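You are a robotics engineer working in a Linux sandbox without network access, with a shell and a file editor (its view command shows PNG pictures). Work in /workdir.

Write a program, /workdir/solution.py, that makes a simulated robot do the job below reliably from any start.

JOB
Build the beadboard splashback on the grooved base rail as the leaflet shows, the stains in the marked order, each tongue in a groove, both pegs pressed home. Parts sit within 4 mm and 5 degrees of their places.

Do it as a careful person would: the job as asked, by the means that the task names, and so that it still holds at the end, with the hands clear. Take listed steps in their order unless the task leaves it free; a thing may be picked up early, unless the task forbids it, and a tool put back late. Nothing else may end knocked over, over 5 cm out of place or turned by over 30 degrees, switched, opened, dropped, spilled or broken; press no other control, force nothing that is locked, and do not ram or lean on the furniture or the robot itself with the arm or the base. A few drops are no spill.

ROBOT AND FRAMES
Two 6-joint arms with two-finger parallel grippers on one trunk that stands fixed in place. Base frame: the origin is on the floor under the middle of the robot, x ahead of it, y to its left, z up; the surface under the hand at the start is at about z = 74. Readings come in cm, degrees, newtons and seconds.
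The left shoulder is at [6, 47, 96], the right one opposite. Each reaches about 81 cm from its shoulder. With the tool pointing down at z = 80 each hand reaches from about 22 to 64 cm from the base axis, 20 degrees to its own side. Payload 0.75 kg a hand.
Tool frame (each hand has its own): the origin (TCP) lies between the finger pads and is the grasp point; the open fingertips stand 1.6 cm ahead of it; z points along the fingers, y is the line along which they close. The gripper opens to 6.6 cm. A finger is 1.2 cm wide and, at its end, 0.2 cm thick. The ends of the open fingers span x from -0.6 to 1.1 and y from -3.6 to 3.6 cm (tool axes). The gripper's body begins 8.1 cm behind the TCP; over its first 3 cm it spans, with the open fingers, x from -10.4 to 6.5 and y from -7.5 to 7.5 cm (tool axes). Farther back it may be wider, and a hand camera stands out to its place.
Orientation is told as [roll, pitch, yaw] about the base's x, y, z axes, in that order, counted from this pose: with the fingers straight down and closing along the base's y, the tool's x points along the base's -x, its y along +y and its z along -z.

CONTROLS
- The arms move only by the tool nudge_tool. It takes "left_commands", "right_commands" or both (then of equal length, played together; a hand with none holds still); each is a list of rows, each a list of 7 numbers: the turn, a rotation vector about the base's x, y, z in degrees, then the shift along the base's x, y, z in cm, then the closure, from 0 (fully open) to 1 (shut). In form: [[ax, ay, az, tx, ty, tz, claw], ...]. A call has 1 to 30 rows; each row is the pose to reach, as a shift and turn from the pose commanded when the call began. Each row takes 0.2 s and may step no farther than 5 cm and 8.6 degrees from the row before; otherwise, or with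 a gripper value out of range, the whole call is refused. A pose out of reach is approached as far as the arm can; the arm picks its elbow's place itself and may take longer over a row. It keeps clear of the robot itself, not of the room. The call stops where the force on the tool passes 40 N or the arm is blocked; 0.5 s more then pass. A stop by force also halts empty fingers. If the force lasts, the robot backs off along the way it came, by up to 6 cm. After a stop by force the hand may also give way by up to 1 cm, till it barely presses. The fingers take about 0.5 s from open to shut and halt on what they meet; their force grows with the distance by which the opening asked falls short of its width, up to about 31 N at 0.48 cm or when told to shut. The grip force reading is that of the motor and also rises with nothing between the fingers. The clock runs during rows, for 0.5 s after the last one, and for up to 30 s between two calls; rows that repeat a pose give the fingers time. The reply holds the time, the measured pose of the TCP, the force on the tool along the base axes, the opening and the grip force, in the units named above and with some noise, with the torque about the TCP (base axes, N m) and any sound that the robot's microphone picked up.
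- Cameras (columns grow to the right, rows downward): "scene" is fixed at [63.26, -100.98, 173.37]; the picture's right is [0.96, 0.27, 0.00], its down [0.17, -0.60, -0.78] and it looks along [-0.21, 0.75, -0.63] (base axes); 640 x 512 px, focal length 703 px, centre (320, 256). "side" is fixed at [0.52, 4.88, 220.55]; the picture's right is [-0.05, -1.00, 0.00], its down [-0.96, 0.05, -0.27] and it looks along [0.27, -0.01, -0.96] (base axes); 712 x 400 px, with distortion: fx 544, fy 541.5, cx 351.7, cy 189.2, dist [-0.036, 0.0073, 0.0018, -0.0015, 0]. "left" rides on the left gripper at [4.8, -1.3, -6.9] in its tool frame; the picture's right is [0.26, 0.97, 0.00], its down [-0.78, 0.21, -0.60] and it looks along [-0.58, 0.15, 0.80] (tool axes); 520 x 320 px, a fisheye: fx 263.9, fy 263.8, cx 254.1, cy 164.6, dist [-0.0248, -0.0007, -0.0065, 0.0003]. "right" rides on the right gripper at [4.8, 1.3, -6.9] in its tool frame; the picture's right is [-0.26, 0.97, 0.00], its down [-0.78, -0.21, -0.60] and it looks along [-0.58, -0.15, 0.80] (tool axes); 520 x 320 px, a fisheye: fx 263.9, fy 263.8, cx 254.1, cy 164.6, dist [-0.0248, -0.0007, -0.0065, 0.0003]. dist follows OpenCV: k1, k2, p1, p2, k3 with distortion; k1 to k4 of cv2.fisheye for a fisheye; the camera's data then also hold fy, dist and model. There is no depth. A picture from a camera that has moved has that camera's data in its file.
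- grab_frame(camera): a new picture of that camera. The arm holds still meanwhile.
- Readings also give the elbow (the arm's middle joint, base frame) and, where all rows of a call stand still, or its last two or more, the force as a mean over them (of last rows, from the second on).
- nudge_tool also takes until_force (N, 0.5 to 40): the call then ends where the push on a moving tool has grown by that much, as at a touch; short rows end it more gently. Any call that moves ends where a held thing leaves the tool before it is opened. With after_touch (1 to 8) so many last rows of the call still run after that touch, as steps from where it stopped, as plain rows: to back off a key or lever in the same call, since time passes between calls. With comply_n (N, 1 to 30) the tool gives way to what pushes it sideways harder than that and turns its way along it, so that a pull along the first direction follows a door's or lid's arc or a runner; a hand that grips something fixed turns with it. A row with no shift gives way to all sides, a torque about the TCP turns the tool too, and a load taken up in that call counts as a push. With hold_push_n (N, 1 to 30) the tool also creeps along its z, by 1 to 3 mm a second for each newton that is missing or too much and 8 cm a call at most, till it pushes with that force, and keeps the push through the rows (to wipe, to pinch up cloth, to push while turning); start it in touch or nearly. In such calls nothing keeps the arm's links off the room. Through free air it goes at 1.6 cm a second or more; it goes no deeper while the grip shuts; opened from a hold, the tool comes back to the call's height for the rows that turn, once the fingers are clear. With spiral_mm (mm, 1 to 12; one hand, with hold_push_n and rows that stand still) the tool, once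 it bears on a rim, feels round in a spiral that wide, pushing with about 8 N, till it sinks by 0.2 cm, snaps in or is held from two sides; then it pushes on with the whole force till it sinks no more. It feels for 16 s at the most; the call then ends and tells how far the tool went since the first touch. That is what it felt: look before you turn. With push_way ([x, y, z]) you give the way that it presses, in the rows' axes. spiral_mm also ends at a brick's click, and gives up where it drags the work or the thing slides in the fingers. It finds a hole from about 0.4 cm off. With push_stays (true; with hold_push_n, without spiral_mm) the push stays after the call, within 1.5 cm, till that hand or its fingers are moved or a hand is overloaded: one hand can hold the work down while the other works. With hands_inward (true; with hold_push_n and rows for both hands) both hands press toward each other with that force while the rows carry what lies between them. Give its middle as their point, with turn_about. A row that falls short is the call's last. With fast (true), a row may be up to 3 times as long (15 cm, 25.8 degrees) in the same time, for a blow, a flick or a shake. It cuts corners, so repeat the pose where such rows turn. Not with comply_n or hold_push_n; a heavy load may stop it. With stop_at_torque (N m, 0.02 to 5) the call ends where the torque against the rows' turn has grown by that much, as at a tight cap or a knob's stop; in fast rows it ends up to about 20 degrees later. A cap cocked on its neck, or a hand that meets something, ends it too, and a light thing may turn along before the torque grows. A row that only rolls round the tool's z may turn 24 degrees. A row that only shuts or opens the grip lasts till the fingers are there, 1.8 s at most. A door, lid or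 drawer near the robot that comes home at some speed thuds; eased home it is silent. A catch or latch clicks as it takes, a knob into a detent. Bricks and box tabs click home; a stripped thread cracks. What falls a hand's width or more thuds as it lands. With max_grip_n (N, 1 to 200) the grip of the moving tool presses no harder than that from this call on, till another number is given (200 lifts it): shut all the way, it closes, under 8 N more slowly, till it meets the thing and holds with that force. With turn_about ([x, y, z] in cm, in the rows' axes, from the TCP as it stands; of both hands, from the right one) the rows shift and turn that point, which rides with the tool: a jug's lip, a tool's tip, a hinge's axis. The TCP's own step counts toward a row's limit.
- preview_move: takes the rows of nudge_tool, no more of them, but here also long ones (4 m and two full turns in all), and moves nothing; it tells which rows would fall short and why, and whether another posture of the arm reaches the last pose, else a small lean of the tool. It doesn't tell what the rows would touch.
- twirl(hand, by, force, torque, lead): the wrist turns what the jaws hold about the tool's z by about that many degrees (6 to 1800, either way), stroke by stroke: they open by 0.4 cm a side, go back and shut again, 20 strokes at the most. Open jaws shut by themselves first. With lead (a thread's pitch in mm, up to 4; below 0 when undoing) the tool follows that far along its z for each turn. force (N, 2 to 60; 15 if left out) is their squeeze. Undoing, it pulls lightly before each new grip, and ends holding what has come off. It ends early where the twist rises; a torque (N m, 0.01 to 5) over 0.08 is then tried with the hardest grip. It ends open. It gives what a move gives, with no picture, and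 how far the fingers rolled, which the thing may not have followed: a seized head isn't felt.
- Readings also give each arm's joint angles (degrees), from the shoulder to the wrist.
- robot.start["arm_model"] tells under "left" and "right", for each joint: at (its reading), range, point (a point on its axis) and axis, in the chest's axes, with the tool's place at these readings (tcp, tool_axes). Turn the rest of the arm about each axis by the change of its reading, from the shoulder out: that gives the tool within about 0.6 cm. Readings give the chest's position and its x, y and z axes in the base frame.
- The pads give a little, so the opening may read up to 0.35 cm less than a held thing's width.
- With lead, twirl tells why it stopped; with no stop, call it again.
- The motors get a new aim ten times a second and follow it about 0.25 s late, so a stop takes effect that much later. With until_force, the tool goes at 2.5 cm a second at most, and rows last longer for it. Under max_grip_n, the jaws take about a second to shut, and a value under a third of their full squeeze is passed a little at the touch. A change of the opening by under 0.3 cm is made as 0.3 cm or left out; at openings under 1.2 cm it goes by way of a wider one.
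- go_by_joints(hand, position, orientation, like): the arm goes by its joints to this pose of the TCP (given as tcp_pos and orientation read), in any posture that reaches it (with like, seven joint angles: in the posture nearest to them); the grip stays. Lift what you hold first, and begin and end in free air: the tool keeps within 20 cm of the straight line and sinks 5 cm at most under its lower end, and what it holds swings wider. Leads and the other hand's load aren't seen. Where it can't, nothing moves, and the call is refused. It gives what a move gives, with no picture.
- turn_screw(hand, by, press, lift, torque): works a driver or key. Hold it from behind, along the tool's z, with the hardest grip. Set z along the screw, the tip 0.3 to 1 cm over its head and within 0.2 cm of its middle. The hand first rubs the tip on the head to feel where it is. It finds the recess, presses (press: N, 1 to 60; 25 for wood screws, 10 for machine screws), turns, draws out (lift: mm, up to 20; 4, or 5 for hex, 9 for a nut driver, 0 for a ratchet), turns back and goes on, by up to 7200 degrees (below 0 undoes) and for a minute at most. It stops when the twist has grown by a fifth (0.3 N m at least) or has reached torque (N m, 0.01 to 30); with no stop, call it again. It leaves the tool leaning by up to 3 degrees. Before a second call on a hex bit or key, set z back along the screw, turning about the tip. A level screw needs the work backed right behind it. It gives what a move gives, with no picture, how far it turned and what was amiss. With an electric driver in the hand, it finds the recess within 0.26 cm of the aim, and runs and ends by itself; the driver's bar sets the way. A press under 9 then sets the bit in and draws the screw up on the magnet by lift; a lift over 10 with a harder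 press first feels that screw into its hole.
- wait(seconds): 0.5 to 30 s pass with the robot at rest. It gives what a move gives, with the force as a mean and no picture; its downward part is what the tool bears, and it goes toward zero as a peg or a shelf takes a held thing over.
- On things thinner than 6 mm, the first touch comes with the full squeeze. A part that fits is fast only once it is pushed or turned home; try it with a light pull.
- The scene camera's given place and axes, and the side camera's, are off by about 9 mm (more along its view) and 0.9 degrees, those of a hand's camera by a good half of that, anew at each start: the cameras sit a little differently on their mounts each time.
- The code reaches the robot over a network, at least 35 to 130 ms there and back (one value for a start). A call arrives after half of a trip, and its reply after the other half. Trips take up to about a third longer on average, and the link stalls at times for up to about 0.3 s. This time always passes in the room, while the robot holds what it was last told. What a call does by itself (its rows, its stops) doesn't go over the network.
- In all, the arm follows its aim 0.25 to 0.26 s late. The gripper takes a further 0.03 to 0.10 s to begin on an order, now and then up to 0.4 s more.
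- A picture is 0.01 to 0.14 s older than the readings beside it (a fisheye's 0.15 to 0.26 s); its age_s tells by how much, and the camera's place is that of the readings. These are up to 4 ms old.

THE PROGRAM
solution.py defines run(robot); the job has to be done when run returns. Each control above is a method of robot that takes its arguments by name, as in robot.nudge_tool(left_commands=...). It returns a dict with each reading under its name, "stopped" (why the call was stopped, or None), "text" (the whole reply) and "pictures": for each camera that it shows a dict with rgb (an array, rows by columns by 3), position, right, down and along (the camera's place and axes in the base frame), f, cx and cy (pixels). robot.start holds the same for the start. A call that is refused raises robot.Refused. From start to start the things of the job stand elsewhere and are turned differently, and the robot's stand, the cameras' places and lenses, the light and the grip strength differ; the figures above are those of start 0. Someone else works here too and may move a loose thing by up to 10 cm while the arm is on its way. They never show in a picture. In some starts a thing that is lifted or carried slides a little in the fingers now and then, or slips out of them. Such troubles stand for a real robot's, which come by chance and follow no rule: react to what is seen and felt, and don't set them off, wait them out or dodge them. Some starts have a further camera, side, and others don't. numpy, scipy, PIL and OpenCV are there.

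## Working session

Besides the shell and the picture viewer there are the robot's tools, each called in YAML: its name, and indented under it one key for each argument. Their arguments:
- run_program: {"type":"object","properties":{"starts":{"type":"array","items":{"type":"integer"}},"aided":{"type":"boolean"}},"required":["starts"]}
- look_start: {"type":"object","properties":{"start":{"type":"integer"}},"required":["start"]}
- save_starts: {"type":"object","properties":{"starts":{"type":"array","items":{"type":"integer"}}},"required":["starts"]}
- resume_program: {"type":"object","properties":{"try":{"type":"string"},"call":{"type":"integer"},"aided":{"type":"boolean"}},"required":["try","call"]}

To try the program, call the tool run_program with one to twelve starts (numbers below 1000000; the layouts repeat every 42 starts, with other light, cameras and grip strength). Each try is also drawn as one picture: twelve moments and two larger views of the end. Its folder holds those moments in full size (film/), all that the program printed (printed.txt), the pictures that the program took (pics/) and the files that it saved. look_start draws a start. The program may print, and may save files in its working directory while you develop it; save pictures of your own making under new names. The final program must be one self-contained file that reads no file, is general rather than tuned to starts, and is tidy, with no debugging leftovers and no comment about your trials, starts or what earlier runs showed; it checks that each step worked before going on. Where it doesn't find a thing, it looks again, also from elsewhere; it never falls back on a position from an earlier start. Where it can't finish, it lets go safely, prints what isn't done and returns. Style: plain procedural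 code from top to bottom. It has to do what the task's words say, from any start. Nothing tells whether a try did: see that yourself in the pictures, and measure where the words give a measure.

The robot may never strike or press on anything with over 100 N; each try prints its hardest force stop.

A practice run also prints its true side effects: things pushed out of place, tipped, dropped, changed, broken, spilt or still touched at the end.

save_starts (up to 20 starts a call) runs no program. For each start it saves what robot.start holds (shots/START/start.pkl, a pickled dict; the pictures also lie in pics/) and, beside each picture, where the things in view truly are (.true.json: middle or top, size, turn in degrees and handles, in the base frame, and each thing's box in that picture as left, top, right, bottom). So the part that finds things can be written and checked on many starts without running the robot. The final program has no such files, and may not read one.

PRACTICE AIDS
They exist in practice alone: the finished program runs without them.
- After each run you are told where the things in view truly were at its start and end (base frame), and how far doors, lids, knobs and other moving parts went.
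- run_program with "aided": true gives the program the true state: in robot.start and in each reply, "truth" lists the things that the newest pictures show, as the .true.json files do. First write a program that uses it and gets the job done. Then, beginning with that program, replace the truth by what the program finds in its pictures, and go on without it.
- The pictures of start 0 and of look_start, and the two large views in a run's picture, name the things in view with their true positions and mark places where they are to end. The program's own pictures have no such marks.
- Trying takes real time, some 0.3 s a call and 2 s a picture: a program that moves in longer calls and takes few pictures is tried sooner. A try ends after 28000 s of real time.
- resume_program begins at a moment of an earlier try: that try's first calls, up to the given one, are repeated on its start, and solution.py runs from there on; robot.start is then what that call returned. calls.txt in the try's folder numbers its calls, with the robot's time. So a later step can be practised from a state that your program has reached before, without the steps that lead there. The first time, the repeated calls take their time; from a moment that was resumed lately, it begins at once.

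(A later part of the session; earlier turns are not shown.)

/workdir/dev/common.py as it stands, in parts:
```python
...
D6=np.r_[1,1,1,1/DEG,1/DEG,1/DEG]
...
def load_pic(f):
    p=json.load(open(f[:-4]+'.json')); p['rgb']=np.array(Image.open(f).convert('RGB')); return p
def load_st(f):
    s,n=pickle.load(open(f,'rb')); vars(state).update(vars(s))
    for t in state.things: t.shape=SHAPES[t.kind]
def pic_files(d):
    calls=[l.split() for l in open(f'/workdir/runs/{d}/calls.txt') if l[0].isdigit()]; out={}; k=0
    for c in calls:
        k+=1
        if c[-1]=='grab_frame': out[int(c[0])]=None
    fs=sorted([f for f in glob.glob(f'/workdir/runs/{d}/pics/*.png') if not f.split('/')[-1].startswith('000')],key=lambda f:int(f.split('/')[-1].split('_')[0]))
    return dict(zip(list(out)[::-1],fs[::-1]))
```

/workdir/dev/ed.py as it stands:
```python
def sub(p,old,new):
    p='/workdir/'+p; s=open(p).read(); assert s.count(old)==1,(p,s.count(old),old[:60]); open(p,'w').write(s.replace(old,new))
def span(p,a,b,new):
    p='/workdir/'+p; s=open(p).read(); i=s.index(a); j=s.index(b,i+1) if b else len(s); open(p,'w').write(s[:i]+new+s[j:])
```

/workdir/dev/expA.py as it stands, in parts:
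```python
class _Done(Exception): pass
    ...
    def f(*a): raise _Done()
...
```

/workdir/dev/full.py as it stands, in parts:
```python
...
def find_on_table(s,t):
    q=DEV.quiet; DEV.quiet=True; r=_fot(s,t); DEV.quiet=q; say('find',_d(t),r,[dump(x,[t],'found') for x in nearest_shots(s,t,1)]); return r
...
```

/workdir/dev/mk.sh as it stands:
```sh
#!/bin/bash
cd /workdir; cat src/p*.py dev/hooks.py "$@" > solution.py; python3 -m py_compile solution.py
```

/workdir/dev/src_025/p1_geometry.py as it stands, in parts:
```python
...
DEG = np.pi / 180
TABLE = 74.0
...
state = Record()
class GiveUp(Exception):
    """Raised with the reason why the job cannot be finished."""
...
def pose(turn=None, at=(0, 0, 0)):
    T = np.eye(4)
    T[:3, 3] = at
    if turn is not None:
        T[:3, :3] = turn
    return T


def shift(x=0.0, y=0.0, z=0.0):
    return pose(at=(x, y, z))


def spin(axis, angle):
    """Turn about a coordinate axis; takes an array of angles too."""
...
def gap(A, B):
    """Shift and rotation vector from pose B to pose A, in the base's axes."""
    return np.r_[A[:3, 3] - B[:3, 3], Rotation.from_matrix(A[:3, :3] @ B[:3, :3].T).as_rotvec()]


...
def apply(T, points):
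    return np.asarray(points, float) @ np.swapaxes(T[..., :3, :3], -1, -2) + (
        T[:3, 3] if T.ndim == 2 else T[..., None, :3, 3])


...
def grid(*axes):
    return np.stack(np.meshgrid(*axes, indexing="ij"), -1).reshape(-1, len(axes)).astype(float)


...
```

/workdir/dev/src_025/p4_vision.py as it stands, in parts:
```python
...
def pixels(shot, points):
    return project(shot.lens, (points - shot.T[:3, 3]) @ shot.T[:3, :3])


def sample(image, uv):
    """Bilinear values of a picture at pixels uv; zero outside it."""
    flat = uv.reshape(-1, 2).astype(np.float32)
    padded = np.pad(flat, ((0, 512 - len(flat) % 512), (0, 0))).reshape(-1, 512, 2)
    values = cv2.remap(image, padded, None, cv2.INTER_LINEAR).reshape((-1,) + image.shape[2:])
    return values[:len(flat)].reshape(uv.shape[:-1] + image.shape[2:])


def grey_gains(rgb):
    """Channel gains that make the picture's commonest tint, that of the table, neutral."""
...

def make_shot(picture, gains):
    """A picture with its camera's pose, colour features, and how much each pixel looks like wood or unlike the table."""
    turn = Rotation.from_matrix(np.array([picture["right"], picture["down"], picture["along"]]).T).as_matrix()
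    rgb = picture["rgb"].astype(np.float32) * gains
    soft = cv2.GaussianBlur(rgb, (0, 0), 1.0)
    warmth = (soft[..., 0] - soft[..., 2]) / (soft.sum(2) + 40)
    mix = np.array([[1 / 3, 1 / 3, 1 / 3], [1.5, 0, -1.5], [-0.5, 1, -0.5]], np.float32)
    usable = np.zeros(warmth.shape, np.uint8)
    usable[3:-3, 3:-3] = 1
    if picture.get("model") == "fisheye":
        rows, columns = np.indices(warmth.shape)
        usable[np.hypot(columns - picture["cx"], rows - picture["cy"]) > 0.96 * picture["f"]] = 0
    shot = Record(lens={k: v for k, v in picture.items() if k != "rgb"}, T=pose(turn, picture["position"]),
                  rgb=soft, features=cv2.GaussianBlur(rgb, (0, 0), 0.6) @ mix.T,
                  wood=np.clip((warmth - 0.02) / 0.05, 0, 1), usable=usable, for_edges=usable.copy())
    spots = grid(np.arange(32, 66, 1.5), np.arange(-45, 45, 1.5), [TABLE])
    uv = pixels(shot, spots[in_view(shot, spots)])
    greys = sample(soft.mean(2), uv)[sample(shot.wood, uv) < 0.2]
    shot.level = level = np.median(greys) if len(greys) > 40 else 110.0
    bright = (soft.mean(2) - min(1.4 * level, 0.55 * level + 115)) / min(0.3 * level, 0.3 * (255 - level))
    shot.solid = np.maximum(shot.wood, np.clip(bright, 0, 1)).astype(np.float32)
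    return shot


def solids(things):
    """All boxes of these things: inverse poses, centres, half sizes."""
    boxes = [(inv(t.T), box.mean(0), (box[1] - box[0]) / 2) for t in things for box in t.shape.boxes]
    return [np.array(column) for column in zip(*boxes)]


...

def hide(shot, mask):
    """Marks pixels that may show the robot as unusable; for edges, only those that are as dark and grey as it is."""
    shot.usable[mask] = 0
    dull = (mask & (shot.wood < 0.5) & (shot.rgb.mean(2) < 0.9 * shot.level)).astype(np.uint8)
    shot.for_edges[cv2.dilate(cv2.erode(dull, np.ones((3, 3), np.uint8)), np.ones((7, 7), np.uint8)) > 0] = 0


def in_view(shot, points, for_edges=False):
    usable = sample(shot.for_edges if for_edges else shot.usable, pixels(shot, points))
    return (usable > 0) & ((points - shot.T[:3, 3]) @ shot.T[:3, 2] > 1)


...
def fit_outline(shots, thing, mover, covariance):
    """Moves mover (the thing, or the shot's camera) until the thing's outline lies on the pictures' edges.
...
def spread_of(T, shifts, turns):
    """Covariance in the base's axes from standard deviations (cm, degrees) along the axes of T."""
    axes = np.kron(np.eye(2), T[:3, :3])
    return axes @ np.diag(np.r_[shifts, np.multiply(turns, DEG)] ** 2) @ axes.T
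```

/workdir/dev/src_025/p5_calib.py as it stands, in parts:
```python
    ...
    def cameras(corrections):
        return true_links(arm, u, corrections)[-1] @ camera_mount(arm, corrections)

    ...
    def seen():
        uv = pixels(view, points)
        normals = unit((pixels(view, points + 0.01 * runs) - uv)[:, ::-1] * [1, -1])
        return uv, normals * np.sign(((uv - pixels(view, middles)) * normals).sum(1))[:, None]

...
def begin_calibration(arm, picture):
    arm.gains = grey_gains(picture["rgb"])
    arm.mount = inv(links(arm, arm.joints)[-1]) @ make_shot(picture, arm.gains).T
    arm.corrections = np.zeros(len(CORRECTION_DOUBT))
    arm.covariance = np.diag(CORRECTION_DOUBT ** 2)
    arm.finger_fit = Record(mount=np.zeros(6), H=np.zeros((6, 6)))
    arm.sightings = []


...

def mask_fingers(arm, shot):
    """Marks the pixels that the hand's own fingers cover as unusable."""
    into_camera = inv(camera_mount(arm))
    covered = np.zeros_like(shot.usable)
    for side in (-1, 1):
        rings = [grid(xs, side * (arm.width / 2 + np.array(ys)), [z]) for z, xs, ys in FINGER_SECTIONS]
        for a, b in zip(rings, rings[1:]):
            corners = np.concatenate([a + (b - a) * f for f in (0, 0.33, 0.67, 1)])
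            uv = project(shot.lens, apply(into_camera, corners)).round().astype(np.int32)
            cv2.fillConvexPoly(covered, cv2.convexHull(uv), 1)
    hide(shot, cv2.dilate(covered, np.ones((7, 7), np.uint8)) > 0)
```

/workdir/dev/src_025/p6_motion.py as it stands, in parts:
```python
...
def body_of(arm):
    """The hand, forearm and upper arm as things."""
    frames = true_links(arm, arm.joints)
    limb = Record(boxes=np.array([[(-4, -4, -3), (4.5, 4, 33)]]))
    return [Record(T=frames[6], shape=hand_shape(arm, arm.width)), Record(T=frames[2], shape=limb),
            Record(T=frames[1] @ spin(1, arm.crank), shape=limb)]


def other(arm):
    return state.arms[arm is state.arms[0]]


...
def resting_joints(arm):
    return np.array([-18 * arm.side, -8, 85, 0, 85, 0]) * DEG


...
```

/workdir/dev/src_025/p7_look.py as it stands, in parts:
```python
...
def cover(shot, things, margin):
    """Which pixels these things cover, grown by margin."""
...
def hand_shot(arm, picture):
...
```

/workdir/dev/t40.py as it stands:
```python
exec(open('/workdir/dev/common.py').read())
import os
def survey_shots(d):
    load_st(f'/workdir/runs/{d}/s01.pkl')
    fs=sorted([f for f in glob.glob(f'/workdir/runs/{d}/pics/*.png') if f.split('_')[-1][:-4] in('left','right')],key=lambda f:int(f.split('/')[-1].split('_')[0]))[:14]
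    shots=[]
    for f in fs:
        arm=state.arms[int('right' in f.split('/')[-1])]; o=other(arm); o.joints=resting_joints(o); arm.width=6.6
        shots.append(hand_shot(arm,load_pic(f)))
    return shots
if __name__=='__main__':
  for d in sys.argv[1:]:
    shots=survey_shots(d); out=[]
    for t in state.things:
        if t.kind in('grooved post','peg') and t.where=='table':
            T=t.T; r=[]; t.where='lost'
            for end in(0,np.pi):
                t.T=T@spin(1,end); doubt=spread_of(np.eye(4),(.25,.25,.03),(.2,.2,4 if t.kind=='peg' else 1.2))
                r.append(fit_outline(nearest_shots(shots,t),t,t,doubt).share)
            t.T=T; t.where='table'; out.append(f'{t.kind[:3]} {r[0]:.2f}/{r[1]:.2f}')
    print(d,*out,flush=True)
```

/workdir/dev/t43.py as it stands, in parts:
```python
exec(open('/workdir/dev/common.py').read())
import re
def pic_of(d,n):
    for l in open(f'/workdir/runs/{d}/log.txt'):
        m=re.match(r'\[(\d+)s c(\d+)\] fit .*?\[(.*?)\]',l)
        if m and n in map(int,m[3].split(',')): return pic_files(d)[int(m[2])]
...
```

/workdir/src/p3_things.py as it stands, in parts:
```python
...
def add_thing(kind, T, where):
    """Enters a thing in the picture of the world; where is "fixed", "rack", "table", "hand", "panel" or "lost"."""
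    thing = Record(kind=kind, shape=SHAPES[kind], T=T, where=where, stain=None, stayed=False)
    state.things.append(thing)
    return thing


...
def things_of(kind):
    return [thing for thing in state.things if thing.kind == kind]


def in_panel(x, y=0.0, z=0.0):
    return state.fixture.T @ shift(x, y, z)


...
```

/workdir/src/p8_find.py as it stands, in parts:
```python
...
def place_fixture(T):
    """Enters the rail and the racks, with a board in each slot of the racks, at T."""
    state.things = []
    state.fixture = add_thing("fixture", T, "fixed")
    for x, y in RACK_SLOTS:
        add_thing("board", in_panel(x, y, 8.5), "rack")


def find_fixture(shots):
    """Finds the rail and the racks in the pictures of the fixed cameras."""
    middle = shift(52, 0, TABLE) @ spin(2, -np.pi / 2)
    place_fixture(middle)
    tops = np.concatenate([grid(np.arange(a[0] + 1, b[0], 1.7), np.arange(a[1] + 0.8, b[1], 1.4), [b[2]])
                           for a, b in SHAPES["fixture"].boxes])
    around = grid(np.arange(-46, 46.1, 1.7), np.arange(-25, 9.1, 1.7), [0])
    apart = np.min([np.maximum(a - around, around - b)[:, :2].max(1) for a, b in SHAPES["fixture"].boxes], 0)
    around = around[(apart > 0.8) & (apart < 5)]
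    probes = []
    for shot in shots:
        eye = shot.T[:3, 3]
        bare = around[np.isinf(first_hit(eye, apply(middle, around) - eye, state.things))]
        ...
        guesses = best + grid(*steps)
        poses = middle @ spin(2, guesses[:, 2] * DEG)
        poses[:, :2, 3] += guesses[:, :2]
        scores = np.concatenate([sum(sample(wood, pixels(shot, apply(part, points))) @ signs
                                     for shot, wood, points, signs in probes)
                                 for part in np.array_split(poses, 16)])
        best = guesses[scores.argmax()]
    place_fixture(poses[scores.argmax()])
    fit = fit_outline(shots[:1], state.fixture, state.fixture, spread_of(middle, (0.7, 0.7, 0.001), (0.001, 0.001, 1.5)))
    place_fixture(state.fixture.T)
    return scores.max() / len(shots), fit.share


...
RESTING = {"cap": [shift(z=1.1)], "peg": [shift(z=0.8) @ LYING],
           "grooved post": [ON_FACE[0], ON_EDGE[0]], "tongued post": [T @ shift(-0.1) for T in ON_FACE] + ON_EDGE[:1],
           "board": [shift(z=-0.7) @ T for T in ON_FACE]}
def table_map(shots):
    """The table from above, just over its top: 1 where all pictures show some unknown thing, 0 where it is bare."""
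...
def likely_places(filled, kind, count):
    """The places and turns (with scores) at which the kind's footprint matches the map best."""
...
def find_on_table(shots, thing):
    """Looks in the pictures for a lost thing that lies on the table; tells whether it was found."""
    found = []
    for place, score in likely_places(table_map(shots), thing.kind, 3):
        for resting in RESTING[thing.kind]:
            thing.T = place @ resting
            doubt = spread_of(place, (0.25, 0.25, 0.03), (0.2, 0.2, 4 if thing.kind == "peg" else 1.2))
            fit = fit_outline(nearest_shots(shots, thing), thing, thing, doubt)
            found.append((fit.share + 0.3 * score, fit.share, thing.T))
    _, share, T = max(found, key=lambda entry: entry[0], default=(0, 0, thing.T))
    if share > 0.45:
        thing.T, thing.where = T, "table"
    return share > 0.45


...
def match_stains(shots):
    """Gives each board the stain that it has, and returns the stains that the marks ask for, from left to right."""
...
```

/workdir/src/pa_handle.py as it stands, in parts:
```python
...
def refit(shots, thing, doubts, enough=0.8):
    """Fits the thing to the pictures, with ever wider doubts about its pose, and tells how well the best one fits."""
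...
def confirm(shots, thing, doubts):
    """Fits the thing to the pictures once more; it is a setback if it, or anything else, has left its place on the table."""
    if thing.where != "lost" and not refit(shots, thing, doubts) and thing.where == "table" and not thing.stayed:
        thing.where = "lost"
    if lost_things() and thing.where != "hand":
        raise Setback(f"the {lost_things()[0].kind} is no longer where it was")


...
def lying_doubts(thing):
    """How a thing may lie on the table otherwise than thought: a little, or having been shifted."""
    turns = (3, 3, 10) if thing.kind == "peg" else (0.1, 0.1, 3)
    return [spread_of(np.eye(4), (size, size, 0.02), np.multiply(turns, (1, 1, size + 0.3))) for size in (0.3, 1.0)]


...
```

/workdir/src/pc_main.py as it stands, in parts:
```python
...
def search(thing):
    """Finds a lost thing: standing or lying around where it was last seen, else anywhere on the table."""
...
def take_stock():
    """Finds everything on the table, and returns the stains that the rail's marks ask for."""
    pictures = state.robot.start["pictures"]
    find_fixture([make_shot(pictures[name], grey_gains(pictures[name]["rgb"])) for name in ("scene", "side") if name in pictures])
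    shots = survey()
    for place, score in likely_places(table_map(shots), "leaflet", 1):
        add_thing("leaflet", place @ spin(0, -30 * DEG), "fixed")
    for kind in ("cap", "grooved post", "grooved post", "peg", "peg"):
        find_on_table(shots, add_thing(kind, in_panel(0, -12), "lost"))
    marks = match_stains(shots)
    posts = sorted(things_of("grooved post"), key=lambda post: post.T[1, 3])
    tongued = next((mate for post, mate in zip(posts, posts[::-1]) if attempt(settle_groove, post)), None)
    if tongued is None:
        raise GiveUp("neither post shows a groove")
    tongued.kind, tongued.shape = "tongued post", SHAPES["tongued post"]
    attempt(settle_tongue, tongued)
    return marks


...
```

View /workdir/v/m.png

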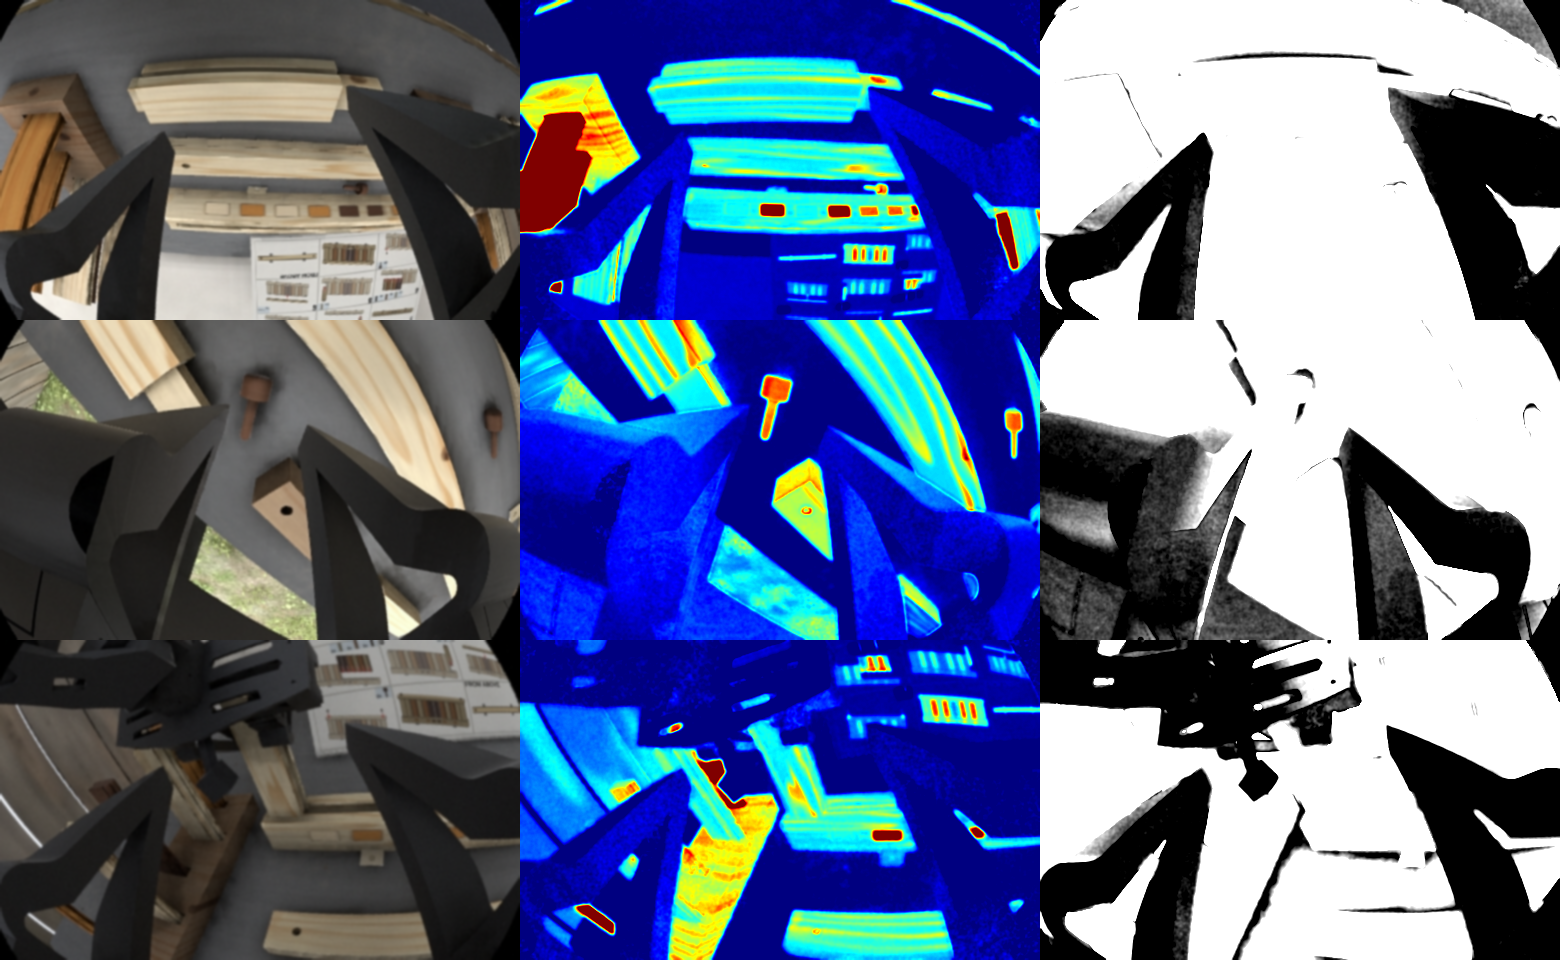

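```bash
cd /workdir; grep -n "make_shot\|hide(\|\.level\|mask_fingers" src/*.py | cut -c1-170; cat > /tmp/e1.py <<'EOF'
exec(open('/workdir/dev/ed.py').read())
span('src/p4_vision.py','def make_shot(','def solids(','''def camera_pose(picture):
    turn = Rotation.from_matrix(np.array([picture["right"], picture["down"], picture["along"]]).T)
    return pose(turn.as_matrix(), picture["position"])


def make_shot(picture, gains):
    """A picture with its camera's pose, colour features, and how much each pixel looks like wood."""
    rgb = picture["rgb"].astype(np.float32) * gains
    soft = cv2.GaussianBlur(rgb, (0, 0), 1.0)
    warmth = (soft[..., 0] - soft[..., 2]) / (soft.sum(2) + 40)
    mix = np.array([[1 / 3, 1 / 3, 1 / 3], [1.5, 0, -1.5], [-0.5, 1, -0.5]], np.float32)
    sharp = np.zeros(warmth.shape, np.uint8)
    sharp[3:-3, 3:-3] = 1
    if picture.get("model") == "fisheye":
        rows, columns = np.indices(warmth.shape)
        sharp[np.hypot(columns - picture["cx"], rows - picture["cy"]) > 0.96 * picture["f"]] = 0
    shot = Record(lens={k: v for k, v in picture.items() if k != "rgb"}, T=camera_pose(picture), rgb=soft, sharp=sharp,
                  features=cv2.GaussianBlur(rgb, (0, 0), 0.6) @ mix.T, wood=np.clip((warmth - 0.02) / 0.05, 0, 1))
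    sort_pixels(shot, np.zeros(warmth.shape, bool))
    return shot


def sort_pixels(shot, robot):
    """Finds the table's brightness, how unlike the table each pixel is, and which pixels can be used.

    Those that may show the robot cannot; for edges, only those are left out that are as dark and grey as it is.
    """
    grey = shot.rgb.mean(2)
    shot.usable = shot.sharp * ~robot
    spots = apply(state.fixture.T, grid(np.arange(-30, 30.1), np.arange(-22, 12.1), [0]))
    uv = pixels(shot, spots[in_view(shot, spots)])
    greys = sample(grey, uv)[sample(shot.wood, uv) < 0.2]
    shot.level = level = np.percentile(greys, 60) if len(greys) > 25 else 110.0
    bright = (grey - min(1.4 * level, 0.55 * level + 115)) / min(0.3 * level, 0.3 * (255 - level))
    shot.solid = np.maximum(shot.wood, np.clip(bright, 0, 1)).astype(np.float32)
    dull = (robot & (shot.wood < 0.5) & (grey < 0.9 * level)).astype(np.uint8)
    shot.for_edges = shot.sharp * (cv2.dilate(cv2.erode(dull, np.ones((3, 3), np.uint8)), np.ones((7, 7), np.uint8)) == 0)


''')
span('src/p4_vision.py','def hide(','def in_view(','')
sub('src/p5_calib.py','make_shot(picture, arm.gains).T','camera_pose(picture)')
sub('src/p5_calib.py','''def mask_fingers(arm, shot):
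    """Marks the pixels that the hand's own fingers cover as unusable."""''','''def own_fingers(arm, shot):
    """Which pixels the hand's own fingers cover."""''')
sub('src/p5_calib.py','    hide(shot, cv2.dilate(covered, np.ones((7, 7), np.uint8)) > 0)','    return cv2.dilate(covered, np.ones((7, 7), np.uint8)) > 0')
sub('src/p7_look.py','''    mask_fingers(arm, shot)
    hide(shot, cover(shot, body_of(other(arm)), 0.3))
''','''    shot.other_arm = cover(shot, body_of(other(arm)), 0.3)
    sort_pixels(shot, own_fingers(arm, shot) | shot.other_arm)
''')
sub('src/p7_look.py','''            mask_fingers(arm, shot)
''','''            sort_pixels(shot, own_fingers(arm, shot) | shot.other_arm)
''')
sub('src/p8_find.py','''def find_fixture(shots):
    """Finds the rail and the racks in the pictures of the fixed cameras."""
    middle = shift(52, 0, TABLE) @ spin(2, -np.pi / 2)
    place_fixture(middle)
''','''def find_fixture(pictures):
    """Finds the rail and the racks in the pictures of the fixed cameras, searching all of the table before the robot."""
    middle = shift(52, 0, TABLE) @ spin(2, -np.pi / 2)
    place_fixture(middle)
    shots = [make_shot(picture, grey_gains(picture["rgb"])) for picture in pictures]
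''')
sub('src/p8_find.py','''    fit = fit_outline(shots[:1], state.fixture, state.fixture, spread_of(middle, (0.7, 0.7, 0.001), (0.001, 0.001, 1.5)))
    place_fixture(state.fixture.T)
    return scores.max() / len(shots), fit.share
''','''    fit_outline(shots[:1], state.fixture, state.fixture, spread_of(middle, (0.7, 0.7, 0.001), (0.001, 0.001, 1.5)))
    place_fixture(state.fixture.T)
''')
sub('src/pc_main.py','''find_fixture([make_shot(pictures[name], grey_gains(pictures[name]["rgb"])) for name in ("scene", "side") if name in pictures])''','''find_fixture([pictures[name] for name in ("scene", "side") if name in pictures])''')
sub('src/p8_find.py','''        for resting in RESTING[thing.kind]:
            thing.T = place @ resting
''','''        for resting in [spin(2, turn) @ T for T in RESTING[thing.kind] for turn in (0, np.pi)]:
            thing.T = place @ resting
''')
EOF
python3 /tmp/e1.py; cat > dev/t44.py <<'EOF'
exec(open('/workdir/dev/common.py').read())
import re
def replay(d,want):
    """refit of logged single-picture table fits"""
    pf=pic_files(d); cur=None; out=[]; seen=set(); ims=[]
    for l in open(f'/workdir/runs/{d}/log.txt'):
        m=re.search(r'saved (s\d+)',l)
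        if m: cur=m[1]
        m=re.match(r'\[(\d+)s c(\d+)\] fit (.*?) table \[(\d+)\] ([\d.]+)',l)
        if m and cur and (cur,m[3]) not in seen:
            seen.add((cur,m[3])); load_st(f'/workdir/runs/{d}/{cur}.pkl'); f=pf[int(m[2])]; arm=state.arms[int('right' in f.split('/')[-1])]
            other(arm).joints=resting_joints(other(arm)); arm.width=6.6 if cur<'s03' else {'peg':2.7}.get(m[3],5.5); s=hand_shot(arm,load_pic(f))
            c=[t for t in state.things if t.kind==m[3] and t.where=='table']
            if not c: continue
            t=min(c,key=lambda t:norm(t.T[:3,3]-s.T[:3,3]))
            out.append(f'{m[3][0]}{m[4]}:{m[5]}>{refit([s],t,lying_doubts(t)):.2f}')
    print(d,*out,flush=True)
for d in sys.argv[1:]: replay(d,None)
EOF
export OMP_NUM_THREADS=1; ls -d runs/02[56]_* | sed 's/runs\///' | xargs -P2 -n4 python3 dev/t44.py
```

```text
src/p4_vision.py:46:def make_shot(picture, gains):
src/p4_vision.py:64:    shot.level = level = np.median(greys) if len(greys) > 40 else 110.0
src/p4_vision.py:88:def hide(shot, mask):
src/p4_vision.py:91:    dull = (mask & (shot.wood < 0.5) & (shot.rgb.mean(2) < 0.9 * shot.level)).astype(np.uint8)
src/p5_calib.py:131:    arm.mount = inv(links(arm, arm.joints)[-1]) @ make_shot(picture, arm.gains).T
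src/p5_calib.py:142:def mask_fingers(arm, shot):
src/p5_calib.py:152:    hide(shot, cv2.dilate(covered, np.ones((7, 7), np.uint8)) > 0)
src/p7_look.py:20:    shot = make_shot(picture, arm.gains)
src/p7_look.py:23:    mask_fingers(arm, shot)
src/p7_look.py:24:    hide(shot, cover(shot, body_of(other(arm)), 0.3))
src/p7_look.py:132:            mask_fingers(arm, shot)
src/p8_find.py:138:    red, green, blue = np.log(np.median(sample(shot.rgb, pixels(shot, points)), 0) / shot.level + 0.02)
src/p9_plan.py:146:    for level in range(plan.levels):
src/p9_plan.py:150:        if totals.min() < (np.inf if level == plan.levels - 1 else 4.5 + 4 * level):
src/pa_handle.py:153:    for left in range(plan.levels)[::-1]:
src/pc_main.py:106:    find_fixture([make_shot(pictures[name], grey_gains(pictures[name]["rgb"])) for name in ("scene", "side") if name in pictures])
025_start67 g6:0.98>0.98 t8:0.73>0.92 p28:0.40>0.75
025_start44 g6:1.00>1.00 t8:0.80>0.77 c14:0.71>0.71 p23:0.60>0.00 p44:0.49>0.00 t58:0.99>0.99 g140:0.76>0.76 p167:0.51>0.73 p197:0.69>0.85
026_start12 g6:0.43>0.99 t9:0.83>0.85 t15:0.97>0.97 g35:0.95>0.95
025_start50 g6:0.39>0.98 t9:0.88>0.88 p30:0.75>0.00 p43:0.91>0.67 t45:0.98>0.97 g146:0.96>0.97 p159:0.73>0.92
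026_start3 g6:0.38>0.98 t9:0.95>0.95 p37:0.91>0.00 p41:0.68>0.94 t44:0.82>0.98 g51:0.84>0.99
025_start59 g6:0.98>0.98 t8:0.83>0.93 p24:0.80>0.76 t26:0.54>0.98 g114:0.97>0.97 p127:0.81>0.95 p135:0.36>0.91
026_start48 g6:0.47>0.99 t9:0.64>0.64 t17:0.80>0.70 g20:0.92>0.92 c22:0.99>0.99 p24:0.89>0.90 p26:0.91>0.91 t28:0.76>0.91 g37:0.91>0.93
025_start66 g6:0.61>0.99 t8:0.82>0.83 p14:0.78>0.93 p64:0.68>0.88 t66:0.95>0.95 g158:0.85>0.85 p177:0.72>0.91
026_start5 g6:0.60>0.99 t9:0.66>0.66 p17:0.93>0.93 p19:0.83>0.83 t21:0.72>0.72 g254:0.72>1.00
026_start66 g6:0.65>0.99 t9:0.85>0.85 p28:0.82>0.00 p30:0.90>0.90 t32:0.98>0.98 g48:0.45>0.45
026_start7 g6:0.39>0.99 t9:0.95>0.95 c15:1.00>1.00 p17:0.91>0.91 t19:1.00>1.00 g28:0.56>0.95
026_start83 g6:0.48>0.96 t9:0.87>0.87 t15:0.94>0.94 g17:0.97>0.92 c19:1.00>1.00 p21:0.87>0.87 t25:0.98>0.98 g45:0.78>0.95Traceback (most recent call last):
  File "/workdir/dev/t44.py", line 18, in <module>
    for d in sys.argv[1:]: replay(d,None)
                           ~~~~~~^^^^^^^^
  File "/workdir/dev/t44.py", line 11, in replay
    seen.add((cur,m[3])); load_st(f'/workdir/runs/{d}/{cur}.pkl'); f=pf[int(m[2])]; arm=state.arms[int('right' in f.split('/')[-1])]
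                                                                     ~~^^^^^^^^^^^
KeyError: 593
```

```bash
cd /workdir; python3 - <<'EOF'
exec(open('/workdir/dev/ed.py').read())
sub('src/pa_handle.py','if thing.where != "lost" and not refit(shots, thing, doubts) and thing.where','if thing.where != "lost" and refit(shots, thing, doubts) < 0.55 and thing.where')
EOF
cat > dev/t45.py <<'EOF'
exec(open('/workdir/dev/t40.py').read().split("if __name__")[0])
def look_at(*a): raise GiveUp('look')
for d in sys.argv[1:]:
    shots=survey_shots(d); old=[t for t in state.things if t.kind not in('board','fixture')]; F=state.fixture.T; stains=[b.stain for b in things_of('board')]
    find_fixture([load_pic(f) for f in sorted(glob.glob(f'/workdir/runs/{d}/pics/000_s*.png'))]); e=gap(state.fixture.T,F)*D6; place_fixture(F); out=[]
    for place,score in likely_places(table_map(shots),'leaflet',1): add_thing('leaflet',place@spin(0,-30*DEG),'fixed')
    for kind in('cap','grooved post','grooved post','peg','peg'): find_on_table(shots,add_thing(kind,in_panel(0,-12),'lost'))
    for t in state.things[11:]:
        c=[o for o in old if o.kind==t.kind]
        if not c: out.append(t.kind+'NEW'); continue
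        o=min(c,key=lambda o:norm((o.T-t.T)[:3,3])); v=norm((o.T-t.T)[:3,3]); a=t.T[:3,2]@o.T[:3,2]
        if v>(1 if t.kind=='leaflet' else .15) or a<.99 or t.where=='lost': out.append(f'{t.kind} {t.where} {v:.2f} {a:.2f}')
    try: m=match_stains(shots)=='bare honey bare honey walnut walnut honey bare honey bare'.split(), stains==[b.stain for b in things_of('board')]
    except GiveUp: m='look'
    print(d,e[[0,1,5]],len(state.things),out,m,flush=True)
EOF
export OMP_NUM_THREADS=1; ls -d runs/02[356]_* | sed 's/runs\///' | xargs -P2 -n4 python3 dev/t45.py
```

```text
023_start3 [ 0.  0. -0.] 17 [] look
025_start44 [0. 0. 0.] 17 [] (True, True)
023_start43 [-0.    0.    0.01] 17 [] (True, True)
025_start50 [-0. -0.  0.] 17 [] (True, True)
023_start48 [0. 0. 0.] 17 [] look
025_start59 [ 0. -0.  0.] 17 [] look
023_start52 [ 0.  0. -0.] 17 [] (True, True)
025_start66 [-0.  0. -0.] 17 [] (True, True)
025_start67 [-0.  0.  0.] 17 [] (True, True)
026_start12 [-0.  0.  0.] 17 [] (True, True)
025_start74 [ 0. -0. -0.] 17 [] (True, True)
026_start3 [ 0.  0. -0.] 17 [] look
025_start83 [0. 0. 0.] 17 [] look
026_start48 [0. 0. 0.] 17 [] look
025_start94 [0. 0. 0.] 17 [] (True, True)
026_start5 [-0. -0.  0.] 17 ['grooved post table 0.02 -1.00'] look
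026_start66 [-0.  0. -0.] 17 [] (True, True)
026_start7 [-0.  0.  0.] 17 [] (True, True)
026_start83 [0. 0. 0.] 17 [] look
```

```bash
cd /workdir; dev/mk.sh dev/full.py dev/expA.py; python3 -m pyflakes solution.py 2>&1 | head
```

```text
python3.13: No module named pyflakes
```

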